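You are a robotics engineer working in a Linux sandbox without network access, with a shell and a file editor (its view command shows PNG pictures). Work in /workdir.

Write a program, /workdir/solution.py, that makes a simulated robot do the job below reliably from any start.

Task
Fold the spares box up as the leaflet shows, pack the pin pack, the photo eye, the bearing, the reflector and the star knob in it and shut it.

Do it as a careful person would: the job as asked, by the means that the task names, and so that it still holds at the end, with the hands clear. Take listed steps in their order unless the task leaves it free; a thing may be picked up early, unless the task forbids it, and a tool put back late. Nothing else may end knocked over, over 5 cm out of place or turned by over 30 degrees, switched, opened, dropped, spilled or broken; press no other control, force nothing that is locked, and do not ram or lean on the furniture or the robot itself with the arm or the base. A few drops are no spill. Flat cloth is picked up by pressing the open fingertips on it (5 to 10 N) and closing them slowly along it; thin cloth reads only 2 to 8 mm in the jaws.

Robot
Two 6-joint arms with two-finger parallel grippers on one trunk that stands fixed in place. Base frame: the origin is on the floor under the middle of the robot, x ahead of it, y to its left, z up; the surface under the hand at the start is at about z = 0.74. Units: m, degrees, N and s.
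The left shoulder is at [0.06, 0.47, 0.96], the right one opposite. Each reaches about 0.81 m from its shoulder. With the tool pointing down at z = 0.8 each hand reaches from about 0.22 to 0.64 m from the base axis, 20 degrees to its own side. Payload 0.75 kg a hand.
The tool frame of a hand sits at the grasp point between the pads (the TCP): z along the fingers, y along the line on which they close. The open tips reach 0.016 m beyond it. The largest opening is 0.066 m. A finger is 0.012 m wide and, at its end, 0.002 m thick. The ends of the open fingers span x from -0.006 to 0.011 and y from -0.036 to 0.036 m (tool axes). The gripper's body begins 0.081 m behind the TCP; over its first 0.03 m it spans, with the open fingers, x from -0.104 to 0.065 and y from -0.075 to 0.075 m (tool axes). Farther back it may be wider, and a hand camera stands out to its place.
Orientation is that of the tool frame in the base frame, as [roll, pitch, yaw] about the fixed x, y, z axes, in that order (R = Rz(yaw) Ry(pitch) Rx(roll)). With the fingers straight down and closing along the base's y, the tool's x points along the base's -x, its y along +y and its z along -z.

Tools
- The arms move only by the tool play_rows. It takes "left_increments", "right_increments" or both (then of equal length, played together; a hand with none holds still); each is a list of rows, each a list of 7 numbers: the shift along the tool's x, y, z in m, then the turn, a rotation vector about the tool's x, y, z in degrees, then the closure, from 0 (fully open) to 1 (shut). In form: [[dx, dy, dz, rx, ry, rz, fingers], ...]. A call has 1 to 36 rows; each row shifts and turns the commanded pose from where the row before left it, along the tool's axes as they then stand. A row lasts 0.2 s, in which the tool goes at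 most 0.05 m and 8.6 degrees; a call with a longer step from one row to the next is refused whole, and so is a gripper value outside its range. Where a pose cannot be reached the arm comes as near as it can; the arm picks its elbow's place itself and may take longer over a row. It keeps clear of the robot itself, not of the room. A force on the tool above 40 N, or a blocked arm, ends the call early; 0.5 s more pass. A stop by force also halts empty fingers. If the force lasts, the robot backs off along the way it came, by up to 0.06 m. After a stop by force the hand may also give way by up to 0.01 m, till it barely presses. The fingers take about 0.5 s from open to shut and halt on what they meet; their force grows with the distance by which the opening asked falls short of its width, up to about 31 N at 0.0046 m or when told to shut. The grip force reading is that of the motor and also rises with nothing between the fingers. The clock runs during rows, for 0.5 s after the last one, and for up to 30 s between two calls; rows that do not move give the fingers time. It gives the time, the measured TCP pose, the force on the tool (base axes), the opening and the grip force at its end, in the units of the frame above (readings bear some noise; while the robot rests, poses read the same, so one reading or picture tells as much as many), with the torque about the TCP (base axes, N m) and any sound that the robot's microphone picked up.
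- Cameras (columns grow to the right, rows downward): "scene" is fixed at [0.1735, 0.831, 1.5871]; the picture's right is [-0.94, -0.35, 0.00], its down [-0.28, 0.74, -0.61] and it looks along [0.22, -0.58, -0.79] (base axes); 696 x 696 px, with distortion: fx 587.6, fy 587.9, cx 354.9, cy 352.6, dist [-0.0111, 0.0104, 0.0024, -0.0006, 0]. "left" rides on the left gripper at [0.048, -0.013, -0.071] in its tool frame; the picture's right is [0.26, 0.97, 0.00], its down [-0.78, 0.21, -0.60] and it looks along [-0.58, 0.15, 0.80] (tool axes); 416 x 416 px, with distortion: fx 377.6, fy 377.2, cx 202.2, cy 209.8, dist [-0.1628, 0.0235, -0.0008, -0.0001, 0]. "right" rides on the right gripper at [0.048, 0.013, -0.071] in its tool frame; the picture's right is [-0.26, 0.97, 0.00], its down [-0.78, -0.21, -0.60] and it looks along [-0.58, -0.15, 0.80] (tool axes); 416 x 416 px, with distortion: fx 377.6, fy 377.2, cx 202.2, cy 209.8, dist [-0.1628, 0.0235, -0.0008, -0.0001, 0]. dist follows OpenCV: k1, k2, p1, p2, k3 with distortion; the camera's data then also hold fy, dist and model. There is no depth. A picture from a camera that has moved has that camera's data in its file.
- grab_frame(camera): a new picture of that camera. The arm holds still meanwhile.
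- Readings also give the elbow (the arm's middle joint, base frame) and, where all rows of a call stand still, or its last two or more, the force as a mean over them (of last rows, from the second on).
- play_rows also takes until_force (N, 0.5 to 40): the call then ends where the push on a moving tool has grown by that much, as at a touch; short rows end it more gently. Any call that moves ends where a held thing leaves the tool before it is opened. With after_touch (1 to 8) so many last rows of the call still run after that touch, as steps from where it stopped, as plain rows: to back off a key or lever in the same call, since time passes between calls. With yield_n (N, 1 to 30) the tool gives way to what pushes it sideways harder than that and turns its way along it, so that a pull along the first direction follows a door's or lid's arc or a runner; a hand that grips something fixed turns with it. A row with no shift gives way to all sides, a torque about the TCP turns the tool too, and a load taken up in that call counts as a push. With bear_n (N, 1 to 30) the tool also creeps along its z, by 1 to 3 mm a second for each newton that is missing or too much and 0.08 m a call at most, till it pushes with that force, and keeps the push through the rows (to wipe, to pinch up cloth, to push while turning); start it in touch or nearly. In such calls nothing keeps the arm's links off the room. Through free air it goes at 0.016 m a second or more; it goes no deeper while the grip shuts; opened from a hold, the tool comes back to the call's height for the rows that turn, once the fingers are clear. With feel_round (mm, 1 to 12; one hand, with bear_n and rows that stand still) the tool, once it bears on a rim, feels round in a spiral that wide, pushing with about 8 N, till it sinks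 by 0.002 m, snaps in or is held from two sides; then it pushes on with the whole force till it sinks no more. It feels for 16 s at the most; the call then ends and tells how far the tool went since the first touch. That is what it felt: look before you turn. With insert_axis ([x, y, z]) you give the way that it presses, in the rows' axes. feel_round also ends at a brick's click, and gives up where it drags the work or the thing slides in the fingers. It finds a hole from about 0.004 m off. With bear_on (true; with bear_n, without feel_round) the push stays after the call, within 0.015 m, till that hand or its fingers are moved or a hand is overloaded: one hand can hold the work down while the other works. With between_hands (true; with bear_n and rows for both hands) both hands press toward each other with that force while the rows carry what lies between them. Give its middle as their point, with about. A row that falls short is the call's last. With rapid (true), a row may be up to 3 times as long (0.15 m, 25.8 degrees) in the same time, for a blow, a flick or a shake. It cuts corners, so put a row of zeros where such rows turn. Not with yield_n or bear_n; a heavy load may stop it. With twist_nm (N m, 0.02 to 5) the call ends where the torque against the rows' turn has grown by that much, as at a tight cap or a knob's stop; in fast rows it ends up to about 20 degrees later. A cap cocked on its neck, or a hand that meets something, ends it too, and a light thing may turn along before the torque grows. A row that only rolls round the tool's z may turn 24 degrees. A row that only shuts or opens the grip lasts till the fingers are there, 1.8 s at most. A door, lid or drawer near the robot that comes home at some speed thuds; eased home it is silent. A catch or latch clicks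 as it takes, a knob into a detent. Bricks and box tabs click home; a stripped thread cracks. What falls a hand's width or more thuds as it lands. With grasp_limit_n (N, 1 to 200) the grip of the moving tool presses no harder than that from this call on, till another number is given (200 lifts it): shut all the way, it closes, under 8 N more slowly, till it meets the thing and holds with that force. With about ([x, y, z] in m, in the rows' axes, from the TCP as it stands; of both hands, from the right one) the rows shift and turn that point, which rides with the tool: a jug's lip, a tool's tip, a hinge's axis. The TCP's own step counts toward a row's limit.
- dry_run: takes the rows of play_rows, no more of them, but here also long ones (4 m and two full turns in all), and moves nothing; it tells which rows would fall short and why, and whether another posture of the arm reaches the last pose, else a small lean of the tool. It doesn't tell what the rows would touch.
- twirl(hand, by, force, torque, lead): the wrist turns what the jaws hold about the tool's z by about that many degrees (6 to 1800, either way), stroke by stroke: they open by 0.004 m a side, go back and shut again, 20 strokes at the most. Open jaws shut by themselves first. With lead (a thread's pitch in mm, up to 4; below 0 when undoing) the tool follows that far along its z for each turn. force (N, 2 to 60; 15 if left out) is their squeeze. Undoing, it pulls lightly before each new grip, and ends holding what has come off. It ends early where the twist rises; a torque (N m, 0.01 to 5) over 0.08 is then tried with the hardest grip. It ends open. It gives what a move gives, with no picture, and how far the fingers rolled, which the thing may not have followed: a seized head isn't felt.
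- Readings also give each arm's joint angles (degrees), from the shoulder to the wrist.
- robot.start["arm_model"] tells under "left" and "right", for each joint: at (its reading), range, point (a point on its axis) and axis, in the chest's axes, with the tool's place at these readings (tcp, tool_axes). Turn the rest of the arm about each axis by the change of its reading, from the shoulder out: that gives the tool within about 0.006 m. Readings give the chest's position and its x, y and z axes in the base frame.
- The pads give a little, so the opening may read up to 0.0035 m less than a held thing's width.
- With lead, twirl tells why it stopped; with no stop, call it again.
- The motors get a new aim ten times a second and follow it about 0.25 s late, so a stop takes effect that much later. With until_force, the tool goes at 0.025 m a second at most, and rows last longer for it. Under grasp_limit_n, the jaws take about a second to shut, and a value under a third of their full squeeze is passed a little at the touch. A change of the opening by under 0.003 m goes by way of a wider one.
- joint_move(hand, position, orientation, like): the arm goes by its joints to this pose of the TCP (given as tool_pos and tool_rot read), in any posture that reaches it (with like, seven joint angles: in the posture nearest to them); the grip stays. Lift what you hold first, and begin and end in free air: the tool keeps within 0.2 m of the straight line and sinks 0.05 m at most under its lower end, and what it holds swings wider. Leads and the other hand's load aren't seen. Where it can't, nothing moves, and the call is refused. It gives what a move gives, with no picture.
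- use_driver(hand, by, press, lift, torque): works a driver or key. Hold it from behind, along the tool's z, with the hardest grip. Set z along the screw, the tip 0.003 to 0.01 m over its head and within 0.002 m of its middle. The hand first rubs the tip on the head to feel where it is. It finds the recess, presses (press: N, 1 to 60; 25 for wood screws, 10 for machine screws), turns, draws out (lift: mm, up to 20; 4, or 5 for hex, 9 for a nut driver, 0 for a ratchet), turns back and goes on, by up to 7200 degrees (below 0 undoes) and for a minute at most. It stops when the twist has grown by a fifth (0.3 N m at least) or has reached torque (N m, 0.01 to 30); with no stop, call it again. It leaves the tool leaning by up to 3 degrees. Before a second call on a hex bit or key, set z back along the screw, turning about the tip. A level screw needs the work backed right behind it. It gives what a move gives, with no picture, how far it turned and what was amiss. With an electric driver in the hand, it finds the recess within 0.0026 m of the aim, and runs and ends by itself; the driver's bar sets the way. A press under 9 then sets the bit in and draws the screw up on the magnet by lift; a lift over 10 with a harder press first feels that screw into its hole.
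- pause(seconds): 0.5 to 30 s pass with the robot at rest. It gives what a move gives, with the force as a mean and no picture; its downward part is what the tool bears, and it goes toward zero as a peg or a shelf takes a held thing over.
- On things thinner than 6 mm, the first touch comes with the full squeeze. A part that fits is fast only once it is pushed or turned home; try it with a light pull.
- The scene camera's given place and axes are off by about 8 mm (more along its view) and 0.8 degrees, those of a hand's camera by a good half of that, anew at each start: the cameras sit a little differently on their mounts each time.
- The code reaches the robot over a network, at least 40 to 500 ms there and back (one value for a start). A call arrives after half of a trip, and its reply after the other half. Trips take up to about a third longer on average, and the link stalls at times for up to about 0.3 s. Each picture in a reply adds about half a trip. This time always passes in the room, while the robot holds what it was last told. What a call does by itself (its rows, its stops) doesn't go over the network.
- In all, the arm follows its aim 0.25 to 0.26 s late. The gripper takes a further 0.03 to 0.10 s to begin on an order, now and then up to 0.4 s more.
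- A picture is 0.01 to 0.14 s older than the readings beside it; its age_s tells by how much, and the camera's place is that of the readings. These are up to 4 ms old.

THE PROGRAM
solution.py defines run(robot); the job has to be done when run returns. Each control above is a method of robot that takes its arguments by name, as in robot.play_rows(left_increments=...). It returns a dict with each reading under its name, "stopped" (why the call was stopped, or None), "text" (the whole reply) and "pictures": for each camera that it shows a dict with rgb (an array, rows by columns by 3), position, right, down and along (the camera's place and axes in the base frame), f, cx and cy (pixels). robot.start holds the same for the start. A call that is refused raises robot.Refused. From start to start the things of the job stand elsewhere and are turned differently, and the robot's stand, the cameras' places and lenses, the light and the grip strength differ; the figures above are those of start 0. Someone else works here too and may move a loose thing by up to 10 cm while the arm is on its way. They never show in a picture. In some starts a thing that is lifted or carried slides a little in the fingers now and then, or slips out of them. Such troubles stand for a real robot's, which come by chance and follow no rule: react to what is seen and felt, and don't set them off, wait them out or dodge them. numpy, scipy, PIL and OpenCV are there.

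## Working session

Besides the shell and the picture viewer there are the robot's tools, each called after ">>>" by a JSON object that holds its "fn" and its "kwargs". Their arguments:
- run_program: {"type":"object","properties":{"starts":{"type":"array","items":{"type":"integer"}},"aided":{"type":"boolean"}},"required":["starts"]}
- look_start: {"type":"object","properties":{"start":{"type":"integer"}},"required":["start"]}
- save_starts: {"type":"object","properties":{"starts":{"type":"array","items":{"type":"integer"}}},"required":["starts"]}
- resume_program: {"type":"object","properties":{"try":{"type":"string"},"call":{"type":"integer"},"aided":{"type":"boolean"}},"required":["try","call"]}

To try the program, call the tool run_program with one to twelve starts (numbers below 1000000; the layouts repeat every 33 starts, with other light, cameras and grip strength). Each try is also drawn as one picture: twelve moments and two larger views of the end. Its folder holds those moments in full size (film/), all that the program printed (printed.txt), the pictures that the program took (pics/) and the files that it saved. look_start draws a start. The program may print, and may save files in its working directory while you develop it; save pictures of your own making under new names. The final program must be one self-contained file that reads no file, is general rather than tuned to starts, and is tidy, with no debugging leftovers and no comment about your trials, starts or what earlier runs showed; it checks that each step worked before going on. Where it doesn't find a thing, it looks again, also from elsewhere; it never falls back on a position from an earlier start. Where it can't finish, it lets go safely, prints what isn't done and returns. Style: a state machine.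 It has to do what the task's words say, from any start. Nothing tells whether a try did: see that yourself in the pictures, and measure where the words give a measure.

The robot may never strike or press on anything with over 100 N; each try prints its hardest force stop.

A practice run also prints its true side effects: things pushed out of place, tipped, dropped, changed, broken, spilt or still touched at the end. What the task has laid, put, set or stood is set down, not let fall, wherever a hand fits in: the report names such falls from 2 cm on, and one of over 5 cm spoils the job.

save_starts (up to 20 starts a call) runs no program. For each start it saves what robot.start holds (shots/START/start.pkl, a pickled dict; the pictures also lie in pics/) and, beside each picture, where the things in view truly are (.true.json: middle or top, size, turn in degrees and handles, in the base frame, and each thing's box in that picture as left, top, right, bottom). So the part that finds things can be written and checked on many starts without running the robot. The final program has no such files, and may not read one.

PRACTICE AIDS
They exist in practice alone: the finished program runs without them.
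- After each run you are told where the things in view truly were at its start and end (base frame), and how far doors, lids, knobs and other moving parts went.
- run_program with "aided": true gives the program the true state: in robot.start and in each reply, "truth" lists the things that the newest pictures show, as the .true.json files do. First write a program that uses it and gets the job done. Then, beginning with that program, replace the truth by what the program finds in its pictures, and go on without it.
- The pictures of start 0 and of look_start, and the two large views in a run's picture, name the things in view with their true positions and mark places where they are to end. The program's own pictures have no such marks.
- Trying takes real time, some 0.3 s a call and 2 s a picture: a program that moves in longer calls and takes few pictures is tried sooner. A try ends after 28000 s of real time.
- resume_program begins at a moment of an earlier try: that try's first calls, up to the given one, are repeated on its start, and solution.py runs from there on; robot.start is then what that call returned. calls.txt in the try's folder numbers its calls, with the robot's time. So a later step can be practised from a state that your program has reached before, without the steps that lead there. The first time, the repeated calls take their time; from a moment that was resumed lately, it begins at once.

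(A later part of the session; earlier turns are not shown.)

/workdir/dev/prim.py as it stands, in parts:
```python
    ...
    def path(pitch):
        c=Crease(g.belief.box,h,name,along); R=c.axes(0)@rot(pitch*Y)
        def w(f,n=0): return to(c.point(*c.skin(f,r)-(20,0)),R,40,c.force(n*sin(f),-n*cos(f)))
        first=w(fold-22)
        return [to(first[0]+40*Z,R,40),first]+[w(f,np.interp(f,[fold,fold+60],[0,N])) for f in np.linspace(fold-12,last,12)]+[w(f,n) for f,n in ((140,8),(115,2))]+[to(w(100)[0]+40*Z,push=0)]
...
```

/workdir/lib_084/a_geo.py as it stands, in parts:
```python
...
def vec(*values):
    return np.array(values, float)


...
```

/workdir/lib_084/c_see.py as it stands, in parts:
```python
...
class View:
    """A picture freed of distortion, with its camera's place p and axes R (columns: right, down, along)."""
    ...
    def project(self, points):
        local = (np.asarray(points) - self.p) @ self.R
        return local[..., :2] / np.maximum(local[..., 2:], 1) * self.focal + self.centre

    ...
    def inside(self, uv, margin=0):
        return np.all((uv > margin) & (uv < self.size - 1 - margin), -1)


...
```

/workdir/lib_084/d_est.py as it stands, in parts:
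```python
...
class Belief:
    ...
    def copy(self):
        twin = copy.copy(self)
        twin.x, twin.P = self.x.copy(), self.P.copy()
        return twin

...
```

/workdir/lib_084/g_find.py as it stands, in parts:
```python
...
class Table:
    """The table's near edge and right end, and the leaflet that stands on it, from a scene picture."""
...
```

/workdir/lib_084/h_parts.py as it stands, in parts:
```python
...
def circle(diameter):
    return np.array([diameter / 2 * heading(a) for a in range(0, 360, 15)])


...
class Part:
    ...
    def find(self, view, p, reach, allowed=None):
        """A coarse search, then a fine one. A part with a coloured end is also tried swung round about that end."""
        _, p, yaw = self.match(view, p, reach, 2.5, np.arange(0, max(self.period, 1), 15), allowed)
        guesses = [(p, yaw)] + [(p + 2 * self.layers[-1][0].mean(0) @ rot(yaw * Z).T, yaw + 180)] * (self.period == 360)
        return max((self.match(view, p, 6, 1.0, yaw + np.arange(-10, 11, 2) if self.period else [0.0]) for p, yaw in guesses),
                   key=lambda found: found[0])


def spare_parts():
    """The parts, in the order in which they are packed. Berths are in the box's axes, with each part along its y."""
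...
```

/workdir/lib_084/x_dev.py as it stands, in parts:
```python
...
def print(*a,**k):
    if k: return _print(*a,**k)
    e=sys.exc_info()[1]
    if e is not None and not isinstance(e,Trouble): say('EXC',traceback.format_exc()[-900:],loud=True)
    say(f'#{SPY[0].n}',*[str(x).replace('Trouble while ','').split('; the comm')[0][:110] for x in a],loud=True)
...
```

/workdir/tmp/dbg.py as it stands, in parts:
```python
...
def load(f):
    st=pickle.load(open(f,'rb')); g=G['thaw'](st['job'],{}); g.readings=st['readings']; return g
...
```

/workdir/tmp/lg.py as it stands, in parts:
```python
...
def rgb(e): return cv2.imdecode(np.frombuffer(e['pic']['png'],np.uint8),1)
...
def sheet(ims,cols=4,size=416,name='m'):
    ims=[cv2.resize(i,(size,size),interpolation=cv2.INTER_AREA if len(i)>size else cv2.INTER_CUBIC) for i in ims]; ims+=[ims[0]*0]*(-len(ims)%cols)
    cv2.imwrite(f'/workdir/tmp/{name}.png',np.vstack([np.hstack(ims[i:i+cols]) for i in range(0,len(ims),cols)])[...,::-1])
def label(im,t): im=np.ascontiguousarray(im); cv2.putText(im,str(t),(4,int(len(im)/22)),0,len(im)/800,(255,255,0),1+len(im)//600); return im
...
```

```bash
cd /workdir; cat tmp/lg.py; cat lib/c_see.py | head -110; cat runs/084_start104/pics/006_scene.json; cat lib/e_arm.py
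```

```text
import sys,pickle,numpy as np,os,glob,builtins
os.makedirs('/tmp/g',exist_ok=True); os.chdir('/tmp/g')
src=''.join(open(f).read() for f in sorted(glob.glob('/workdir/lib/[a-w]_*.py')))
exec(compile(src,'lib','exec'))
_dev=open('/workdir/lib/x_dev.py').read(); exec(_dev[_dev.index('TN='):_dev.index('def slim')])
np.set_printoptions(precision=1,suppress=True,linewidth=200)
def log(run): return pickle.load(open(f'/workdir/runs/{run}/log.pkl','rb'))
def rgb(e): return cv2.imdecode(np.frombuffer(e['pic']['png'],np.uint8),1)
def belief(e): return thaw(e['belief'],{})
def view(e,b=None):
    b=b or belief(e); return b.adopt(View(e['cam'],dict(e['pic'],rgb=rgb(e))))
def ck(run,n):
    st=pickle.load(open(f'/workdir/runs/{run}/ck_{n}.pkl','rb')); g=thaw(st['job'],{}); g.readings=st['readings']; return g
def sheet(ims,cols=4,size=416,name='m'):
    ims=[cv2.resize(i,(size,size),interpolation=cv2.INTER_AREA if len(i)>size else cv2.INTER_CUBIC) for i in ims]; ims+=[ims[0]*0]*(-len(ims)%cols)
    cv2.imwrite(f'/workdir/tmp/{name}.png',np.vstack([np.hstack(ims[i:i+cols]) for i in range(0,len(ims),cols)])[...,::-1])
def label(im,t): im=np.ascontiguousarray(im); cv2.putText(im,str(t),(4,int(len(im)/22)),0,len(im)/800,(255,255,0),1+len(im)//600); return im
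def crop(e,r=150):
    im=rgb(e)
    if e['cam']!='scene': return im
    b=belief(e); v=view(e,b); u=np.clip(v.project(b.box.at(0,60)).astype(int),r,696-r); return v.rgb[u[1]-r:u[1]+r,u[0]-r:u[0]+r]


# ---------------------------------------------------------------- pictures

def sample(image, uv):
    uv = np.asarray(uv, np.float32)
    flat = uv.reshape(len(uv), -1, 2)
    return cv2.remap(image, flat[..., 0], flat[..., 1], cv2.INTER_LINEAR, borderMode=cv2.BORDER_REPLICATE).reshape(
        uv.shape[:-1] + image.shape[2:])


def disc(radius):
    return cv2.getStructuringElement(cv2.MORPH_ELLIPSE, (2 * radius + 1,) * 2)


class View:
    """A picture freed of distortion, with its camera's place p and axes R (columns: right, down, along)."""

    def __init__(self, camera, picture):
        self.camera = camera
        self.focal = vec(picture['f'], picture.get('fy', picture['f']))
        self.centre = vec(picture['cx'], picture['cy'])
        K = np.array([[self.focal[0], 0, self.centre[0]], [0, self.focal[1], self.centre[1]], [0, 0, 1]])
        self.rgb = cv2.undistort(np.ascontiguousarray(picture['rgb']), K, np.array(picture.get('dist', [0] * 5), float))
        self.size = len(self.rgb)
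        u, _, vt = np.linalg.svd(np.array([picture['right'], picture['down'], picture['along']]).T)
        self.p, self.R = from_metres(picture['position']), u @ vt
        self.soft = cv2.GaussianBlur(self.rgb.astype(np.float32), (0, 0), 0.7)
        red, blue = self.soft[..., 0], self.soft[..., 2]
        self.tan = (red - blue) / (red + blue + 120)
        self.shade = -0.15 * np.log(red + 10)
        dark = ((self.soft.max(2) < 75) & (self.tan < 0.08)).astype(np.uint8)
        thick = 2 if camera == 'scene' else 5
        self.hidden = cv2.dilate(cv2.morphologyEx(dark, cv2.MORPH_OPEN, disc(thick)), disc(thick)).astype(np.float32)
        self.arms = np.zeros_like(self.hidden)

    def project(self, points):
        local = (np.asarray(points) - self.p) @ self.R
        return local[..., :2] / np.maximum(local[..., 2:], 1) * self.focal + self.centre

    def rays(self, uv):
        plane = (np.asarray(uv, float) - self.centre) / self.focal
        return np.concatenate([plane, np.ones_like(plane[..., :1])], -1) @ self.R.T

    def at_height(self, uv, z):
        rays = self.rays(uv)
        return self.p + rays * ((z - self.p[2]) / rays[..., 2:])

    def inside(self, uv, margin=0):
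        return np.all((uv > margin) & (uv < self.size - 1 - margin), -1)


# ---------------------------------------------------------------- fitting the box to pictures

TABS = [[(s * 32, -178.5), (s * 61.5, -178.5), (s * 64, -175), (s * 30, -175)][::s] for s in (1, -1)]
SLOTS = [[(s * 29, -75.3), (s * 29, -71.3), (s * 64.7, -71.3), (s * 64.7, -75.3)][::s] for s in (1, -1)]
SHEETS = [(name, PANELS[name][3]) for name in NAMES] + [('inner', tab) for tab in TABS]


def sides_of(outline):
    """Starting corners, directions, lengths and outward normals of an anticlockwise outline."""
    corners = np.array(outline, float)
    along = np.roll(corners, -1, 0) - corners
    length = np.linalg.norm(along, axis=1)
    along /= length[:, None]
    return corners, along, length, along[:, ::-1] * (1, -1)


def within(outline, xy, margin=0.0):
    corners, _, _, out = sides_of(outline)
    return np.all(xy @ out.T - (corners * out).sum(1) < margin, -1)


def rim_points(spacing=3.0):
    """Points along all panel borders in the flat blank: panel, place, outward normal and whether it is a cut edge."""
    rows = []
    for name, outline in SHEETS + [('base', slot) for slot in SLOTS]:
        for corner, along, length, out in zip(*sides_of(outline)):
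            count = int((length - 2) / spacing + 1)
            for t in (np.arange(count) + 0.5) / count * (length - 2) + 1:
                rows.append((NAMES.index(name), *(corner + t * along), *out))
    rows = np.array(rows)
    beyond = rows[:, 1:3] + 0.5 * rows[:, 3:5]
    joined = np.any([within(outline, beyond) for _, outline in SHEETS], 0)
    cut = ~joined | np.any([within(slot[::-1], beyond) for slot in SLOTS], 0)
    return rows[:, 0].astype(int), np.c_[rows[:, 1:3], 0 * cut], np.c_[rows[:, 3:5], 0 * cut], cut


RIM_PANEL, RIM_POINT, RIM_OUT, RIM_CUT = rim_points()
CARRIES = np.array([[crease in carried_by(name) for crease in CREASES] for name in NAMES])


def card_depth(frames, view, uv):
    """How far along each pixel's ray the first card face lies, and that face's panel (-1 for none)."""
    rays = view.rays(uv)
    depth, panel = np.full(len(uv), np.inf), np.full(len(uv), -1)
    for name, outline in SHEETS:
        R, t = frames[name]
        eye, way = (view.p - t) @ R, rays @ R
        reach = (np.sign(eye[2]) * CARD / 2 - eye[2]) / (way[:, 2] + 1e-9)
        xy = eye[:2] + way[:, :2] * reach[:, None]
        hit = (reach > 0) & (reach < depth) & within(outline, xy, 0.01)
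        if name == 'base':
            hit &= ~np.any([within(slot[::-1], xy) for slot in SLOTS], 0)
        depth[hit], panel[hit] = reach[hit], NAMES.index(name)
    return depth, panel


def silhouette(box, view):
    """The pixels that the box covers."""
{"position": [0.0386, 0.7016, 1.5219], "right": [-0.8459, -0.5334, 0.0], "down": [-0.4076, 0.6465, -0.6449], "along": [0.344, -0.5455, -0.7642], "f": 736.5, "cx": 354.9, "cy": 352.6, "fy": 736.9, "dist": [-0.0111, 0.0104, 0.0024, -0.0006, 0], "model": "radial", "age_s": 0.06}

# ---------------------------------------------------------------- moving the arms

LEAST_CHANGE = 3.3
JOINT_GIVE = vec(0.73, 0.22, 0.25, 1.05, 0.7, 4.0)  # degrees for each newton metre


class Trouble(Exception):
    """A step cannot be done as planned."""


class Stopped(Trouble):
    """The robot ended a move early."""


def trailing(q, way):
    """How far each joint's aim must lead for the joint to rest at q after moving the given way (-1 to 1)."""
    upper, fore = sin(q[1] + BEND), sin(q[1] + q[2])
    high = vec(0.3, -0.3 - 0.3 * upper, 0.05, 0.25, 0.2, 0.3)
    low = vec(-0.28, -0.39 - 1.25 * upper - 0.79 * fore, -0.85, -0.05, -0.05, -0.25)
    return (high + low) / 2 + way * (high - low) / 2


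def to(p=None, R=None, gap=None, push=None):
    """A waypoint: place and axes of the fingertips, gap between them, force to exert. None keeps what was before."""
    return p, R, gap, None if push is None else np.zeros(3) + push


def raised(hand, p, R, height):
    """The pose lifted to at least a height, and drawn in as far as the arm's length then asks."""
    p = vec(p[0], p[1], max(p[2], height))
    for _ in range(10):
        if room(hand, p, R) < 0.5:
            p = p + 5 * unit((SHOULDER[hand] - p) * (1, 1, 0))
    return p, R


class Arm:
    """Turns true fingertip poses into rows, allowing for the joints' offsets, friction and give."""

    def __init__(self, rig, hand):
        self.rig, self.hand = rig, hand
        self.way, self.push, self.load = np.zeros(6), np.zeros(3), None
        self.gap = self.order = min(self.opening, WIDEST)
        self.settle()

    @property
    def joints(self):
        return inverse(self.hand, *read_pose(self.rig.readings, self.hand))

    @property
    def pose(self):
        return forward(self.hand, self.joints + self.rig.belief.offsets(self.hand))

    @property
    def opening(self):
        return self.rig.readings[self.hand + '_opening'] * 1000

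    @property
    def laden(self):
        return self.load is not None and self.opening > 8

    @property
    def squeeze(self):
        return self.rig.readings[self.hand + '_finger_force']

    @property
    def torque(self):
        return np.array(self.rig.readings[self.hand + '_wrist_torque'])

    def solids(self):
        """The corners of blocks that hold the whole arm as it stands."""
        joints, _, p, R = chain(self.hand, self.joints + self.rig.belief.offsets(self.hand))
        cube = (2 * CORNERS - 1) * 0.8 * LINK_RADIUS
        links = [np.r_[start + cube, end + cube] for start, end in zip(joints[1:3], joints[2:4])]
        return links + list(block_corners(hand_blocks(self.opening), p, R))

    def fingers(self):
        """The corners of solids that hold the two fingers."""
        p, R = self.pose
        half = self.opening / 2
        corners = np.array([(x, y, z) for z, low, high in ((1, half, half + 5), (-30, half, half + 22), (-62, 0.5 * half, half + 30))
                            for y in (low, high) for x in (-9, 10)])
        return [p + corners * (1, side, 1) @ R.T for side in (-1, 1)]

    def cloud(self):
        """Points all over the hand and the forearm."""
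        joints, _, p, R = chain(self.hand, self.joints + self.rig.belief.offsets(self.hand))
        hand = [np.stack(np.meshgrid(*[np.linspace(a, b, int((b - a) / 25) + 2) for a, b in block.T]), -1).reshape(-1, 3)
                for block in hand_blocks(self.opening)]
        forearm = np.linspace(joints[2], joints[3], 10)[:, None] + LINK_RADIUS * np.r_[np.eye(3), -np.eye(3)]
        return np.r_[p + np.concatenate(hand) @ R.T, forearm.reshape(-1, 3)]

    def settle(self):
        """In free air: takes the arm's aim to be the one that leaves it where it now rests."""
        self.goal = self.joints
        self.aim = forward(self.hand, self.goal + trailing(self.goal, self.way))
        self.p, self.R = self.pose

    def halt(self):
        """After a stop the robot holds the arm where it stands, and pushes no more."""
        self.way, self.push = np.zeros(6), np.zeros(3)
        self.settle()
        if self.squeeze < 3:
            self.gap = self.order = min(self.opening, WIDEST)

    def solve(self, p, R):
        if room(self.hand, p, R) < 0:
            raise Trouble(f'the {self.hand} hand cannot reach {p.round()}')
        return inverse(self.hand, p, R) - self.rig.belief.offsets(self.hand)

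    def steps(self, waypoints, stride, turn):
        p, R, gap, push = self.p, self.R, self.gap, self.push
        steps = []
        for waypoint in waypoints:
            p1, R1, gap1, push1 = (old if new is None else new for old, new in zip((p, R, gap, push), waypoint))
            swing = rotvec(R.T @ R1)
            need = max(np.linalg.norm(p1 - p) / stride, np.linalg.norm(swing) / turn, np.linalg.norm(push1 - push) / 4)
            count = max(1, int(np.ceil(need - 1e-6)))
            steps += [(p + (p1 - p) * t, R @ rot(swing * t), gap + (gap1 - gap) * t, push + (push1 - push) * t)
                      for t in np.arange(1, count + 1) / count]
            p, R, gap, push = p1, R1, gap1, push1
        return steps

    def orders(self, gaps):
        """The gripper's orders for a run of gaps: it answers a small change by opening first, so changes are pooled."""
        orders = [gaps[-1]]
        for gap in gaps[-2::-1]:
            orders.append(gap if abs(gap - orders[-1]) > LEAST_CHANGE else orders[-1])
        return [self.order if abs(order - self.order) <= LEAST_CHANGE else order for order in orders[::-1]]

    def row(self, step, order):
        q = self.solve(*step[:2])
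        load = np.degrees(jacobian(self.hand, q)[0]).T @ step[3] / 1000
        loaded = min(1, np.linalg.norm(step[3]) / 8)
        self.way = np.clip(self.way + (q - self.goal) / 0.08, -1, 1)
        way = (1 - loaded) * self.way + loaded * 0.6 * np.clip(load / 2, -1, 1)
        p, R = forward(self.hand, q + JOINT_GIVE * load + trailing(q, way))
        p0, R0 = self.aim
        shift = (p - TIP_BEYOND_TCP * R[:, 2] - p0 + TIP_BEYOND_TCP * R0[:, 2]) @ R0
        turn = rotvec(R0.T @ R)
        shift, turn = shift * min(1, 49.5 / (np.linalg.norm(shift) + 1e-9)), turn * min(1, 8.5 / (np.linalg.norm(turn) + 1e-9))
        R = R0 @ rot(turn)
        self.goal, self.aim = q, (p0 + R0 @ shift + TIP_BEYOND_TCP * (R - R0)[:, 2], R)
        self.p, self.R, self.gap, self.push = step
        self.order = order
        return [float(v) for v in (*shift / 1000, *turn, np.clip(1 - order / WIDEST, 0, 1))]


class Rig:
    """The robot: both arms, the cameras and the belief that ties them to the box."""

    def __init__(self, robot):
        self.robot, self.readings, self.clicks = robot, robot.start, 0
        self.belief = Belief(robot.start)
        self.arm = {hand: Arm(self, hand) for hand in HANDS}

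    def move(self, stride=25.0, turn=6.0, free=False, grip=None, holding=False, **moves):
        """Leads the named hands through their waypoints together, with the grip's force limited to grip from then on.

        Card that slips from the fingers stops the robot; the move then goes on, unless a hand has lost what it is to hold.
        """
        options = {} if grip is None else {'grasp_limit_n': grip}
        paths = {hand: self.arm[hand].steps(waypoints, stride, turn) for hand, waypoints in moves.items()}
        length, done, slips = max(map(len, paths.values())), 0, 0
        for hand, path in paths.items():
            path += [path[-1]] * (length - len(path))
            for step in path:
                self.arm[hand].solve(*step[:2])
            paths[hand] = list(zip(path, self.arm[hand].orders([step[2] for step in path])))
        while done < length:
            rows = {hand + '_increments': [self.arm[hand].row(*step) for step in path[done:done + 36]] for hand, path in paths.items()}
            self.readings = self.robot.play_rows(**rows, **options)
            self.clicks += self.readings['text'].count('click')
            reason = self.readings['stopped'] or ('a pose was out of reach' if 'out of reach' in self.readings['text'] else '')
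            if not reason:
                done += 36
                continue
            for hand in HANDS:
                if hand in paths or hand + ' hand' in reason:
                    self.arm[hand].halt()
            slipped = re.search(r'row (\d+).*left the tool', reason)
            loaded = [self.arm[hand] for hand in paths if self.arm[hand].load]
            if holding or not slipped or slips > 2 or not all(arm.laden for arm in loaded):
                raise Stopped(reason)
            for arm in loaded:
                arm.load.fallen = True
            done, slips = done + int(slipped[1]) - 1, slips + 1
        if free:
            for hand in paths:
                self.arm[hand].settle()

    def wait(self, seconds):
        self.readings = self.robot.pause(seconds=seconds)

    def insist(self, hand, tolerance=1.0, most=25.0, tries=3):
        """Pushes harder or softer till a loaded hand stands where it was sent; gives the way still missing."""
        arm = self.arm[hand]
        for _ in range(tries):
            miss = arm.p - arm.pose[0]
            if np.linalg.norm(miss) < tolerance:
                break
            J = jacobian(hand, arm.goal)[0]
            push = arm.push + np.linalg.solve(J * JOINT_GIVE @ np.degrees(J).T / 1000, miss)
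            self.move(**{hand: [to(push=push * min(1, most / np.linalg.norm(push))), to()]})
        return arm.p - arm.pose[0]

    def aimed(self, hand, target, distance, azimuth, elevation, spin=0):
        """The fingertips' pose at which the hand camera looks at a target, along a heading and downwards."""
        along = cos(elevation) * heading(azimuth) - sin(elevation) * Z
        right = heading(azimuth + 90)
        at, axes = self.belief.seat[hand]
        R = rot(spin * along) @ np.c_[right, np.cross(along, right), along] @ axes.T
        return target - distance * along - R @ at, R

    def picture(self, camera):
        view = self.belief.adopt(View(camera, self.robot.grab_frame(camera=camera)['pictures'][camera]))
        if camera in HANDS and self.arm[camera].opening > WIDEST - 0.6:
            self.belief.fit_fingertips(view)
        return self.mask(view)

    def mask(self, view):
        """Marks what the arms hide in a scene picture, or the fingers in a hand's picture, and what their loads hide."""
        def cover(image, solids):
            for solid in solids:
                cv2.fillConvexPoly(image, cv2.convexHull(view.project(solid).round().astype(np.int32)), 1)
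        scene = view.camera == 'scene'
        for arm in self.arm.values() if scene else [self.arm[view.camera]]:
            cover(view.arms, arm.solids() if scene else arm.fingers())
            if arm.laden:
                cover(view.hidden, block_corners(np.array([arm.load.block + [[-5], [5]]]), *arm.pose))
        if scene:
            view.hidden = np.maximum(view.hidden, view.arms)
        return view
```

View /workdir/runs/084_start104/pics/030_scene.png

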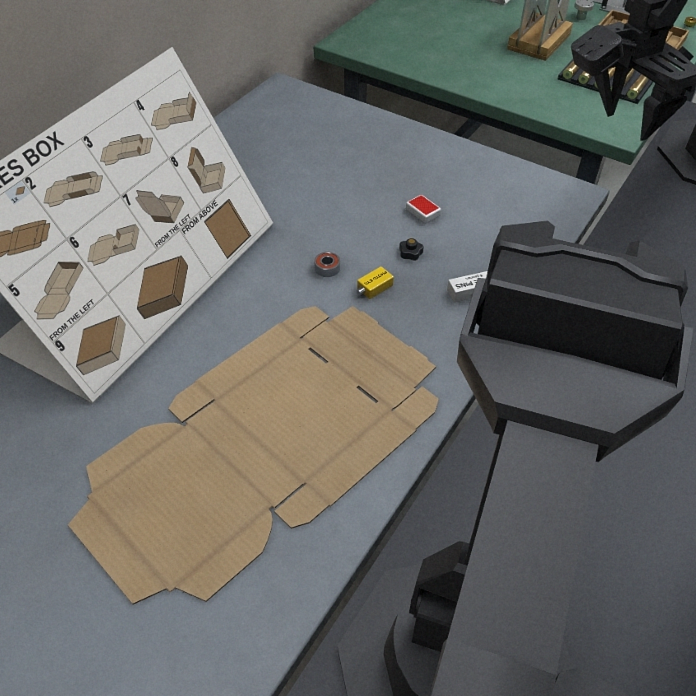

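View /workdir/runs/084_start107/pics/000_scene.png

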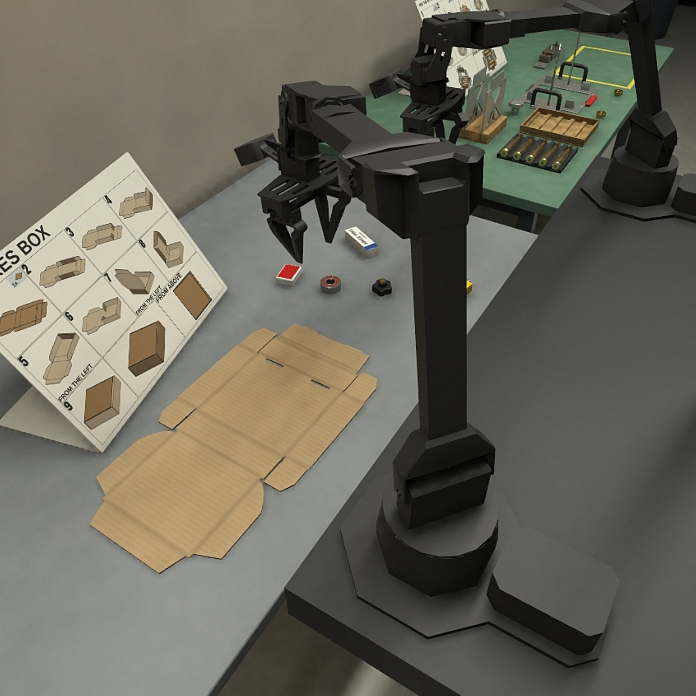

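```bash
cd /workdir; cat > tmp/pics.py <<'EOF'
exec(open('/workdir/tmp/lg.py').read())
import json
def pic(run,name):
    d=json.load(open(f'/workdir/runs/{run}/pics/{name}.json')); d['rgb']=cv2.imread(f'/workdir/runs/{run}/pics/{name}.png')[...,::-1].copy(); return View(name.split('_')[1],d)
def names(run): return sorted(os.path.basename(f)[:-4] for f in glob.glob(f'/workdir/runs/{run}/pics/*.png'))
EOF
cat > tmp/d1.py <<'EOF'
exec(open('/workdir/tmp/pics.py').read())
ims=[]
for run,P in (('084_start104',vec(293,-69,10)),('084_start107',vec(273,-93,10))):
    N=names(run); print(N[:30])
    for n in N[:22]:
        v=pic(run,n)
        if v.camera=='scene': t=Table(v); print(n,t.near,t.right,len(t.front))
    for n in [x for x in N if 'scene' not in x and int(x[:3])>30][:6]:
        v=pic(run,n); im=v.rgb.copy(); cv2.circle(im,tuple(v.project(P).astype(int)),20,(0,255,0),1); ims.append(label(im,n))
sheet(ims,cols=4,size=360)
EOF
python tmp/d1.py
```

```text
['000_left', '000_right', '000_scene', '006_scene', '009_left', '011_left', '016_left', '022_right', '025_right', '028_right', '030_scene', '033_right', '035_right', '041_left', '047_right', '052_left', '054_left', '057_left', '059_scene', '061_right', '064_right', '069_left', '074_right', '079_left', '082_left', '084_left', '087_scene', '089_right', '091_right', '096_left']
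000_scene 222.0 -500.0 37
006_scene 222.0 -404.0 37
030_scene 222.0 -404.0 37
059_scene 222.0 -404.0 37
['000_left', '000_right', '000_scene', '004_scene', '007_left', '009_left', '013_left', '017_right', '020_right', '023_right', '025_scene', '027_right', '030_right', '034_left', '038_right', '042_left', '044_left', '047_left', '049_scene', '051_right', '054_right', '058_left', '062_right', '066_left', '068_left', '070_left', '073_scene', '075_right', '078_right', '081_left']
000_scene 198.0 -410.0 33
004_scene 200.0 -418.0 33
025_scene 200.0 -374.0 33
049_scene 200.0 -414.0 33
```

View /workdir/tmp/m.png

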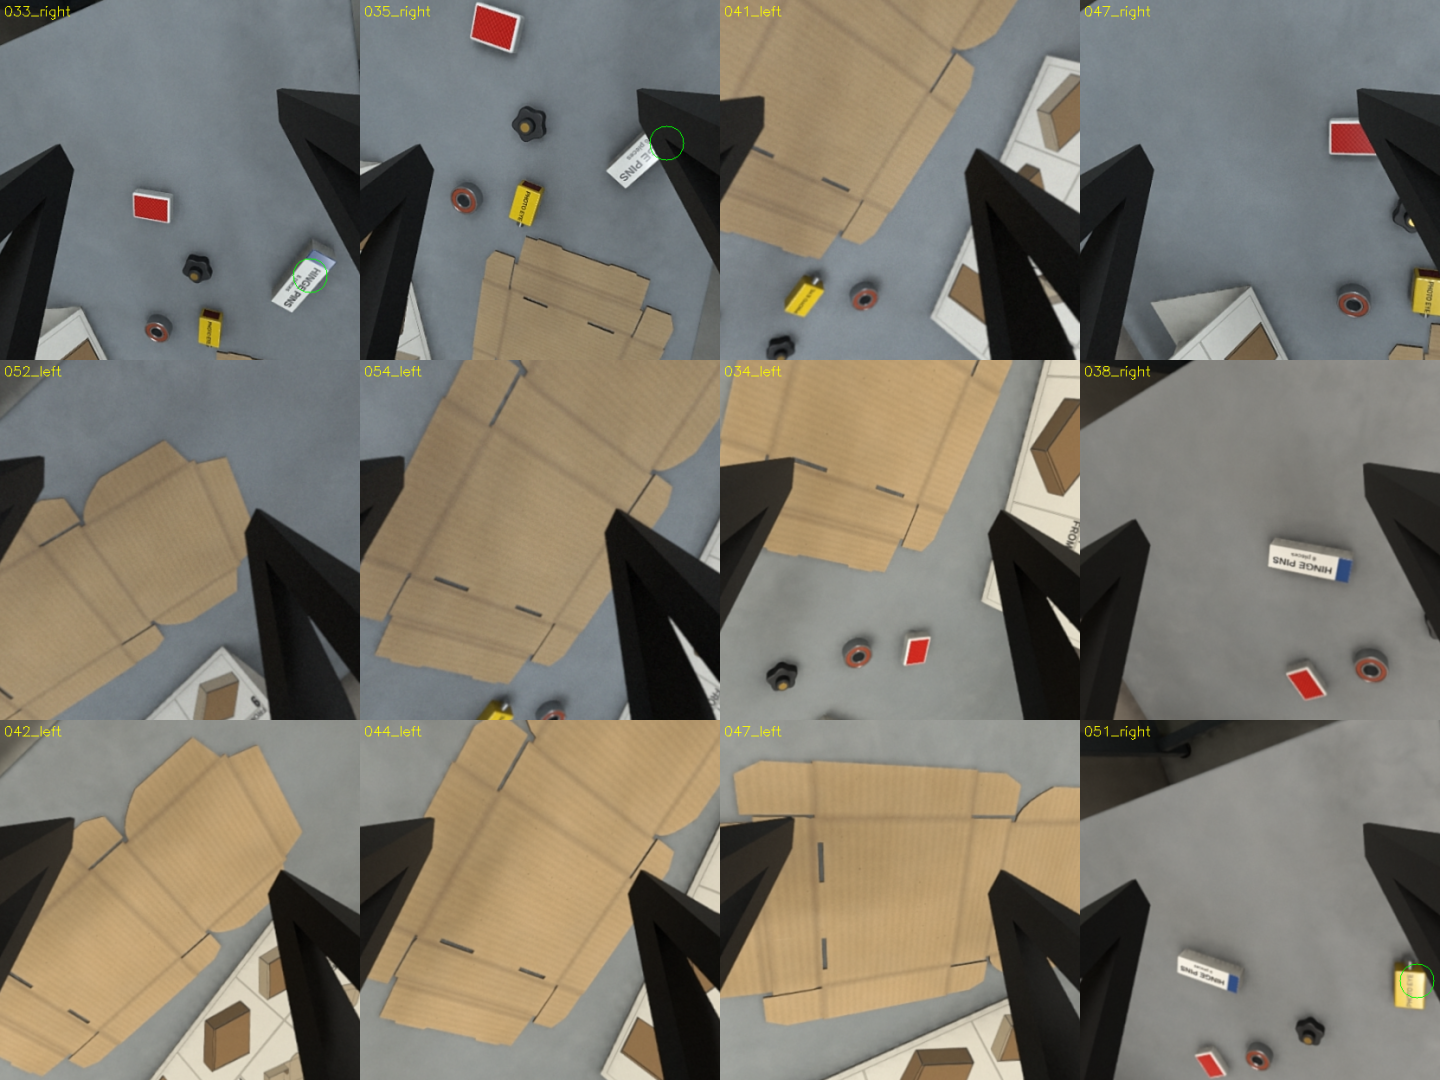

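```bash
cd /workdir; cat > tmp/d2.py <<'EOF'
exec(open('/workdir/tmp/pics.py').read())
for run,P,k in (('084_start104',vec(293,-69,0),0),('084_start107',vec(273,-93,0),1)):
    N=names(run); part=spare_parts()[k]
    for n in N[:40]:
        v=pic(run,n)
        if not v.inside(v.project(P),5) or n[4:]=='scene' and int(n[:3])>40: continue
        l,p,yaw=part.find(v,P,60)
        print(run,n,round(l,2),p[:2],yaw,v.project(P))
EOF
python tmp/d2.py; grep -n "" runs/084_start101/printed.txt; grep -n -i "left the tool\|stopped" runs/084_start101/calls.txt | cut -c1-220
```

```text
084_start104 000_scene 0.04 [ 231.2 -106.8] 32 [485.4 287.5]
084_start104 006_scene 0.01 [318.1 -60.3] 92 [485.4 287.5]
084_start104 016_left 0.09 [ 353.  -126.1] 244 [317.8 405.4]
084_start104 030_scene 0.01 [321.5 -67.7] 98 [485.4 287.5]
084_start104 033_right 0.84 [302.2 -68.3] 54 [359.1 312.8]
084_start104 035_right 0.01 [352.  -57.1] 144 [354.4 162.2]
084_start104 061_right 0.84 [301.8 -68.4] 54 [364.6 315.5]
084_start104 064_right 0.01 [345.2 -67.4] 152 [355.5 160.3]
084_start104 089_right 0.84 [302. -68.] 54 [361.4 313.5]
084_start104 091_right 0.01 [344.9 -67.1] 150 [356.6 161. ]
084_start104 115_right 0.84 [301.9 -68.6] 54 [361.5 316.2]
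084_start104 117_right 0.01 [347.  -62.5] 158 [354.5 161.5]
084_start107 000_scene 0.07 [ 247.1 -101.8] 107 [453.4 289.2]
084_start107 004_scene 0.0 [318.5 -31.7] 10 [453.4 289.2]
084_start107 025_scene 0.0 [327. -27.] 127 [453.4 289.2]
084_start107 027_right 0.77 [281.5 -88. ] 86 [388.3 297.3]
084_start107 030_right 0.01 [301.1 -85.9] 105 [388.5 140. ]
084_start107 051_right 0.77 [282.3 -87.8] 86 [388.9 296.1]
084_start107 054_right 0.05 [295.  -93.7] 54 [389.6 135.9]
084_start107 075_right 0.82 [281.5 -87.9] 84 [384.7 299.5]
084_start107 078_right 0.03 [294.8 -93.4] 56 [391.  136.4]
084_start107 098_right 0.8 [281.5 -88. ] 84 [386.3 297.6]
084_start107 100_right 0.04 [294.6 -93.2] 54 [389.6 135.7]
1:Trouble while packing the parts: stopped in row 3 (right hand): the held thing left the tool; the commanded pose is now the measured one
2:Trouble while packing the parts: the photo eye is not rightly in the fingers
3:Trouble while packing the parts: stopped in row 1 (right hand): the held thing left the tool; the commanded pose is now the measured one
4:The box is folded, packed and shut.
```

```bash
cd /workdir; head -5 runs/084_start101/calls.txt | cut -c1-300; wc -l runs/084_start101/calls.txt; ls runs/084_start101/pics | grep png | tail -90 | tr '\n' ' '
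```

```text
1 5.8 s play_rows
2 9.1 s play_rows
3 9.2 s grab_frame
4 16.4 s play_rows
5 16.5 s grab_frame
628 runs/084_start101/calls.txt
321_scene.png 323_right.png 330_right.png 331_scene.png 335_right.png 337_right.png 348_right.png 349_scene.png 352_left.png 353_scene.png 357_right.png 375_right.png 376_scene.png 380_right.png 381_scene.png 385_left.png 391_left.png 392_scene.png 394_left.png 400_left.png 401_scene.png 405_left.png 407_left.png 417_left.png 418_scene.png 420_left.png 427_left.png 428_scene.png 430_left.png 438_left.png 439_scene.png 441_left.png 443_left.png 455_left.png 456_scene.png 458_left.png 466_left.png 467_scene.png 469_left.png 475_left.png 476_scene.png 478_left.png 486_left.png 487_scene.png 489_left.png 491_left.png 502_left.png 503_scene.png 505_left.png 512_left.png 513_scene.png 516_right.png 517_scene.png 521_left.png 525_left.png 526_scene.png 533_scene.png 534_right.png 537_right.png 546_right.png 548_scene.png 550_right.png 556_right.png 557_scene.png 564_right.png 566_right.png 573_scene.png 575_right.png 581_right.png 582_scene.png 589_right.png 591_right.png 597_right.png 598_scene.png 605_right.png 608_left.png 614_left.png 615_scene.png 622_left.png 625_right.png 631_right.png 632_scene.png 637_right.png 639_scene.png 641_right.png 642_scene.png 649_right.png 650_scene.png 665_right.png 666_scene.png 
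```

```bash
cd /workdir; cat > tmp/d3.py <<'EOF'
exec(open('/workdir/tmp/pics.py').read())
run='084_start101'; N=[n for n in names(run) if 533<=int(n[:3])<=606]
print(N); ims=[]
for n in N:
    v=pic(run,n); im=v.rgb
    if v.camera=='scene': u=np.clip(v.project(vec(400,-60,30)).astype(int),150,546); im=im[u[1]-150:u[1]+150,u[0]-150:u[0]+150]
    ims.append(label(im.copy(),n))
sheet(ims,cols=5,size=300)
EOF
python tmp/d3.py; sed -n 490,580p runs/084_start101/calls.txt | tr '\n' ';'
```

```text
['533_scene', '534_right', '537_right', '546_right', '548_scene', '550_right', '556_right', '557_scene', '564_right', '566_right', '573_scene', '575_right', '581_right', '582_scene', '589_right', '591_right', '597_right', '598_scene', '605_right']
490 956.3 s play_rows;491 961.9 s pause;492 965.7 s play_rows;493 971.7 s play_rows;494 971.8 s grab_frame;495 972.0 s grab_frame;496 975.7 s play_rows;497 979.6 s play_rows;498 979.7 s grab_frame;499 981.3 s play_rows;500 983.1 s play_rows;501 985.5 s play_rows;502 987.8 s play_rows;503 988.5 s play_rows;504 990.0 s play_rows;505 991.8 s play_rows;506 995.5 s play_rows;507 995.6 s grab_frame;508 999.2 s play_rows;509 999.3 s grab_frame;510 1004.7 s play_rows;511 1004.8 s grab_frame;512 1006.4 s play_rows;513 1008.2 s play_rows;514 1010.6 s play_rows;515 1011.8 s play_rows;516 1015.9 s play_rows;517 1016.0 s grab_frame;518 1016.1 s grab_frame;519 1017.2 s play_rows;520 1018.8 s play_rows;521 1020.6 s play_rows;522 1022.7 s play_rows;523 1023.7 s play_rows;524 1025.5 s play_rows;525 1025.6 s grab_frame;526 1029.8 s play_rows;527 1029.9 s grab_frame;528 1031.4 s play_rows;529 1033.2 s play_rows;530 1036.4 s play_rows;531 1037.8 s play_rows;532 1039.7 s play_rows;533 1044.9 s play_rows;534 1045.0 s grab_frame;535 1051.5 s play_rows;536 1051.6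 s grab_frame;537 1053.0 s play_rows;538 1054.6 s play_rows;539 1057.0 s play_rows;540 1058.3 s play_rows;541 1062.5 s play_rows;542 1062.6 s grab_frame;543 1062.8 s grab_frame;544 1063.9 s play_rows;545 1065.5 s play_rows;546 1067.3 s play_rows;547 1069.5 s play_rows;548 1070.6 s play_rows;549 1072.4 s play_rows;550 1072.5 s grab_frame;551 1077.3 s play_rows;552 1077.4 s grab_frame;553 1078.7 s play_rows;554 1080.3 s play_rows;555 1082.7 s play_rows;556 1084.0 s play_rows;557 1088.6 s play_rows;558 1088.7 s grab_frame;559 1088.9 s grab_frame;560 1090.0 s play_rows;561 1091.6 s play_rows;562 1093.4 s play_rows;563 1095.4 s play_rows;564 1096.4 s play_rows;565 1098.2 s play_rows;566 1098.3 s grab_frame;567 1101.6 s play_rows;568 1107.1 s play_rows;569 1107.2 s grab_frame;570 1108.6 s play_rows;571 1110.2 s play_rows;572 1112.4 s play_rows;573 1113.6 s play_rows;574 1116.7 s play_rows;575 1116.8 s grab_frame;576 1116.9 s grab_frame;577 1118.0 s play_rows;578 1119.4 s play_rows;579 1121.3 s play_rows;580 1123.7 s play_rows;
```

View /workdir/tmp/m.png

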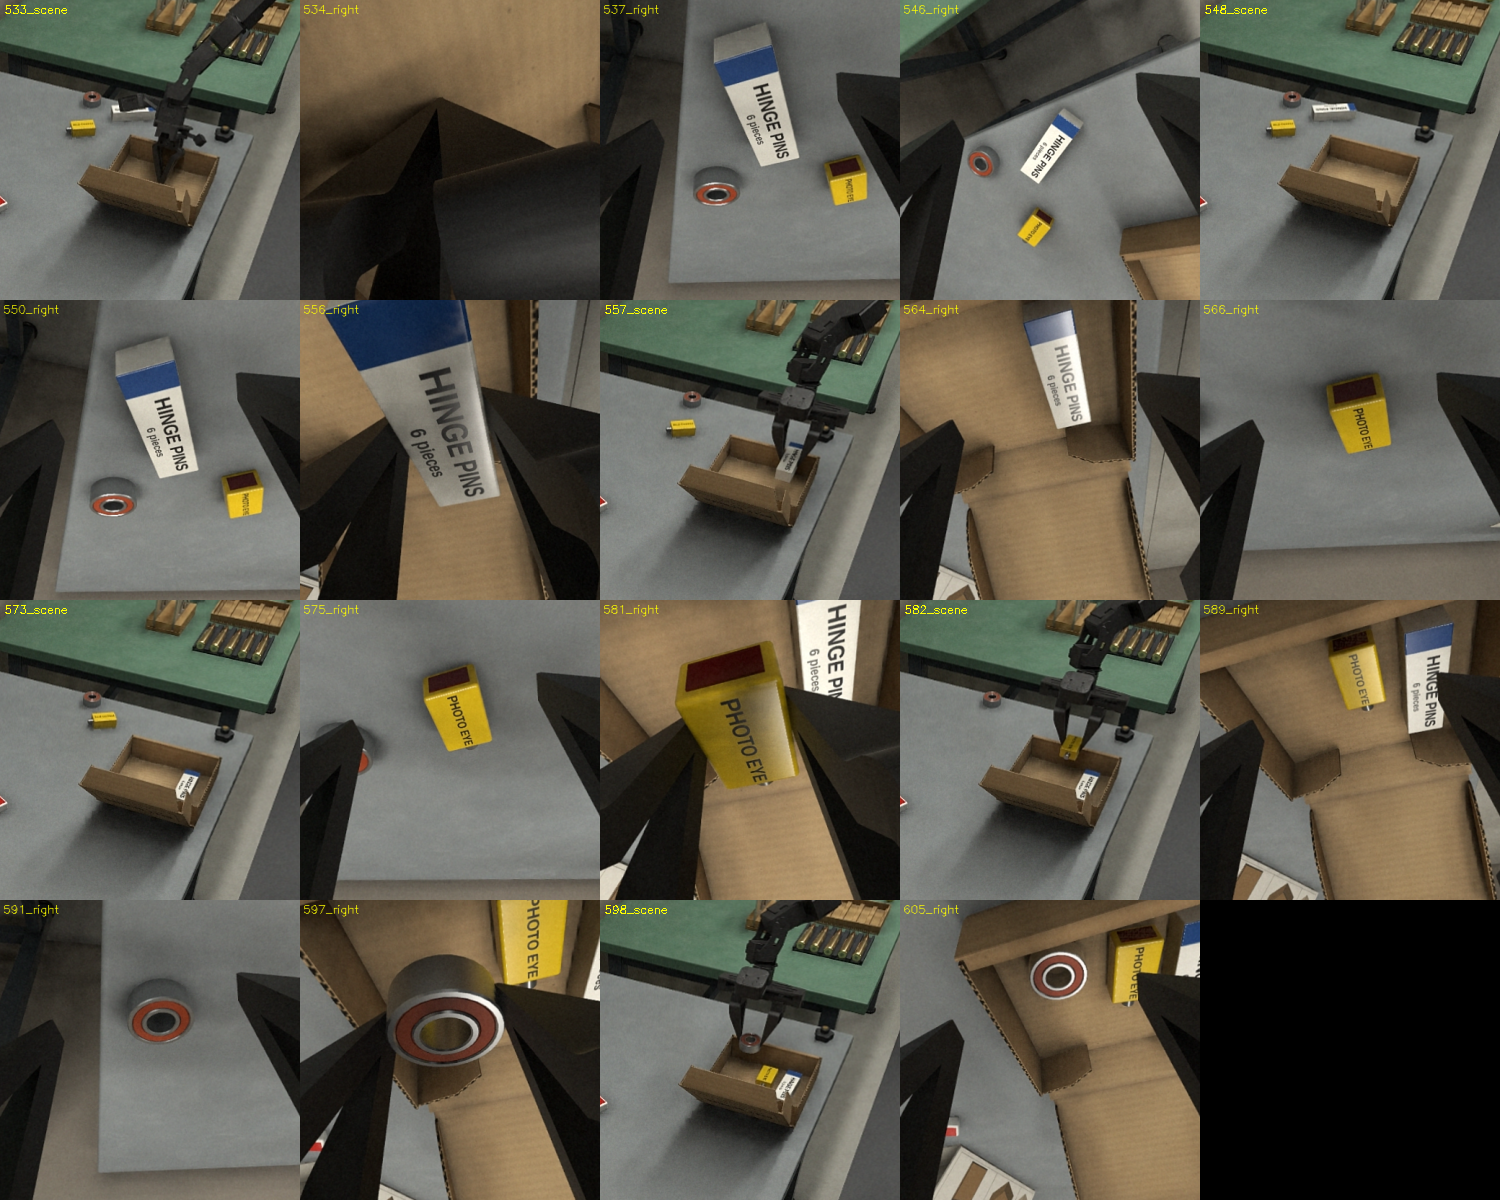

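View /workdir/runs/084_start101/film.png

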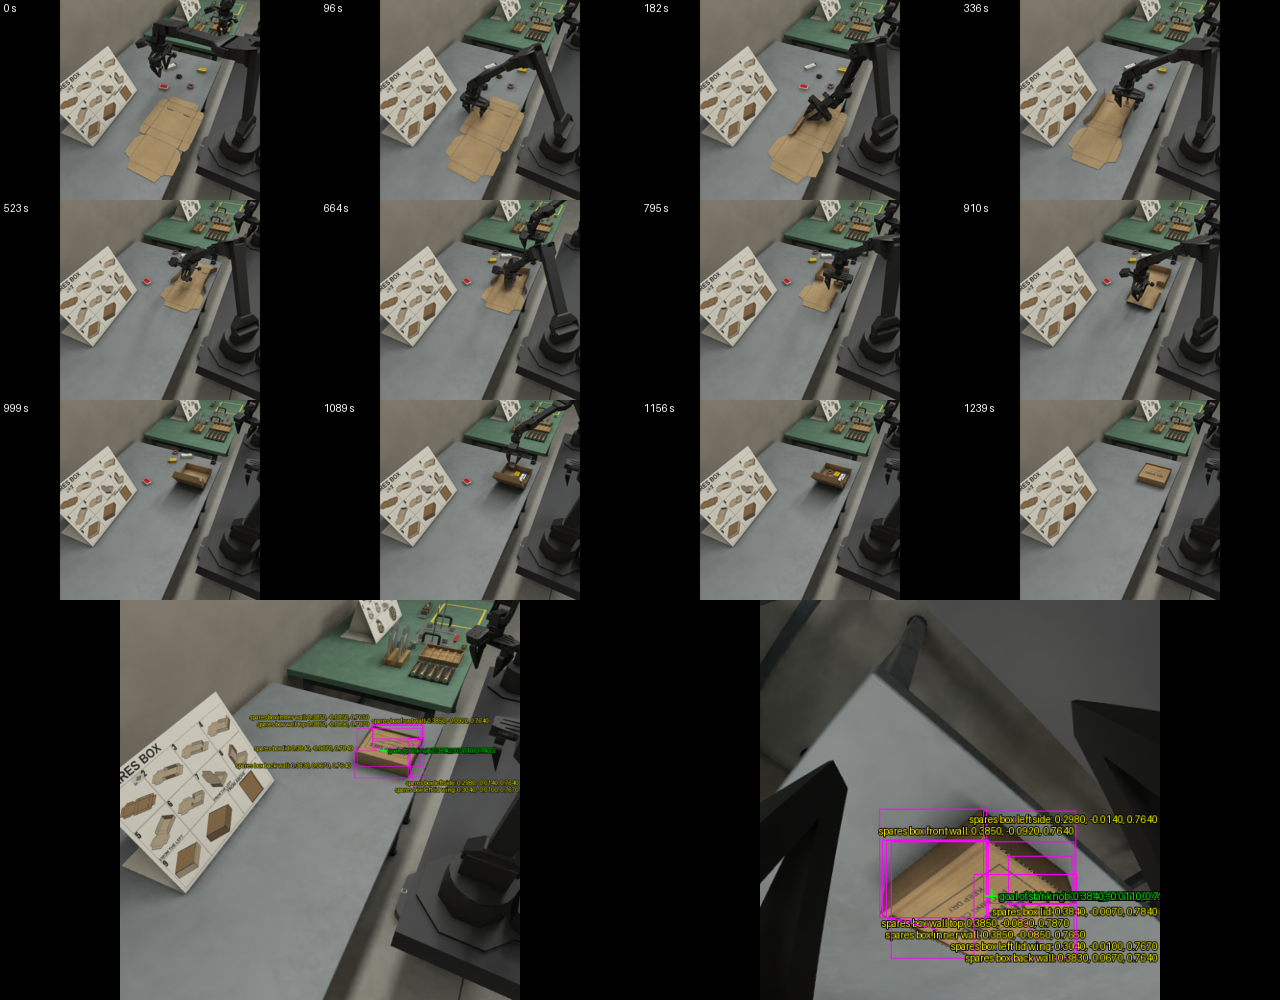

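```bash
cd /workdir; sed -i 's/533<=int(n\[:3\])<=606/622<=int(n[:3])<=650/; s/cols=5,size=300/cols=4,size=360/' tmp/d3.py; python tmp/d3.py; sed -n 580,610p runs/084_start101/calls.txt | tr '\n' ';'; grep -h "left the tool\|slipped" runs/0[6-8]*/printed.txt runs/0[6-8]*/log.txt 2>/dev/null | cut -c1-150 | sed 's/#[0-9]*//' | sort | uniq -c | sort -rn | head -20
```

```text
['622_left', '625_right', '631_right', '632_scene', '637_right', '639_scene', '641_right', '642_scene', '649_right', '650_scene']
580 1123.7 s play_rows;581 1124.7 s play_rows;582 1126.9 s play_rows;583 1127.0 s grab_frame;584 1132.1 s play_rows;585 1135.1 s play_rows;586 1135.2 s grab_frame;587 1136.5 s play_rows;588 1138.4 s play_rows;589 1140.6 s play_rows;590 1142.3 s play_rows;591 1145.8 s play_rows;592 1145.8 s grab_frame;593 1146.0 s grab_frame;594 1147.1 s play_rows;595 1148.5 s play_rows;596 1150.3 s play_rows;597 1153.0 s play_rows;598 1153.1 s grab_frame;599 1155.8 s play_rows;600 1155.9 s grab_frame;601 1160.5 s play_rows;602 1160.6 s grab_frame;603 1160.8 s grab_frame;604 1163.7 s play_rows;605 1172.0 s play_rows;606 1178.1 s play_rows;607 1179.3 s play_rows;608 1180.3 s play_rows;609 1184.1 s play_rows;610 1184.2 s grab_frame;     97    MSG stopped in row 3 (left hand): the held thing left the tool; the commanded pose is now the measured one
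     18    MSG stopped in row 28 (left hand): the held thing left the tool; the commanded pose is now the measured one
     17    MSG stopped in row 5 (right hand): the held thing left the tool; the commanded pose is now the measured one
     15    MSG stopped in row 22 (left hand): the held thing left the tool; the commanded pose is now the measured one
     12    MSG stopped in row 27 (left hand): the held thing left the tool; the commanded pose is now the measured one
      9    MSG stopped in row 1 (right hand): the held thing left the tool; the commanded pose is now the measured one
      8    MSG stopped in row 29 (left hand): the held thing left the tool; the commanded pose is now the measured one
      7    MSG stopped in row 25 (left hand): the held thing left the tool; the commanded pose is now the measured one
      7    MSG stopped in row 1 (left hand): the held thing left the tool; the commanded pose is now the measured one
      6    MSG stopped in row 3 (right hand): the held thing left the tool; the commanded pose is now the measured one
      6    MSG stopped in row 26 (left hand): the held thing left the tool; the commanded pose is now the measured one
      5    MSG stopped in row 31 (left hand): the held thing left the tool; the commanded pose is now the measured one
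      5    MSG stopped in row 30 (left hand): the held thing left the tool; the commanded pose is now the measured one
      5    MSG stopped in row 23 (left hand): the held thing left the tool; the commanded pose is now the measured one
      5    MSG stopped in row 2 (left hand): the held thing left the tool; the commanded pose is now the measured one
      4  packing the parts: stopped in row 3 (right hand): the held thing left the tool
      3    MSG stopped in row 24 (left hand): the held thing left the tool; the commanded pose is now the measured one
      2  packing the parts: stopped in row 7 (right hand): the held thing left the tool
      2  packing the parts: stopped in row 5 (right hand): the held thing left the tool
      2  packing the parts: stopped in row 5 (left hand): the held thing left the tool
```

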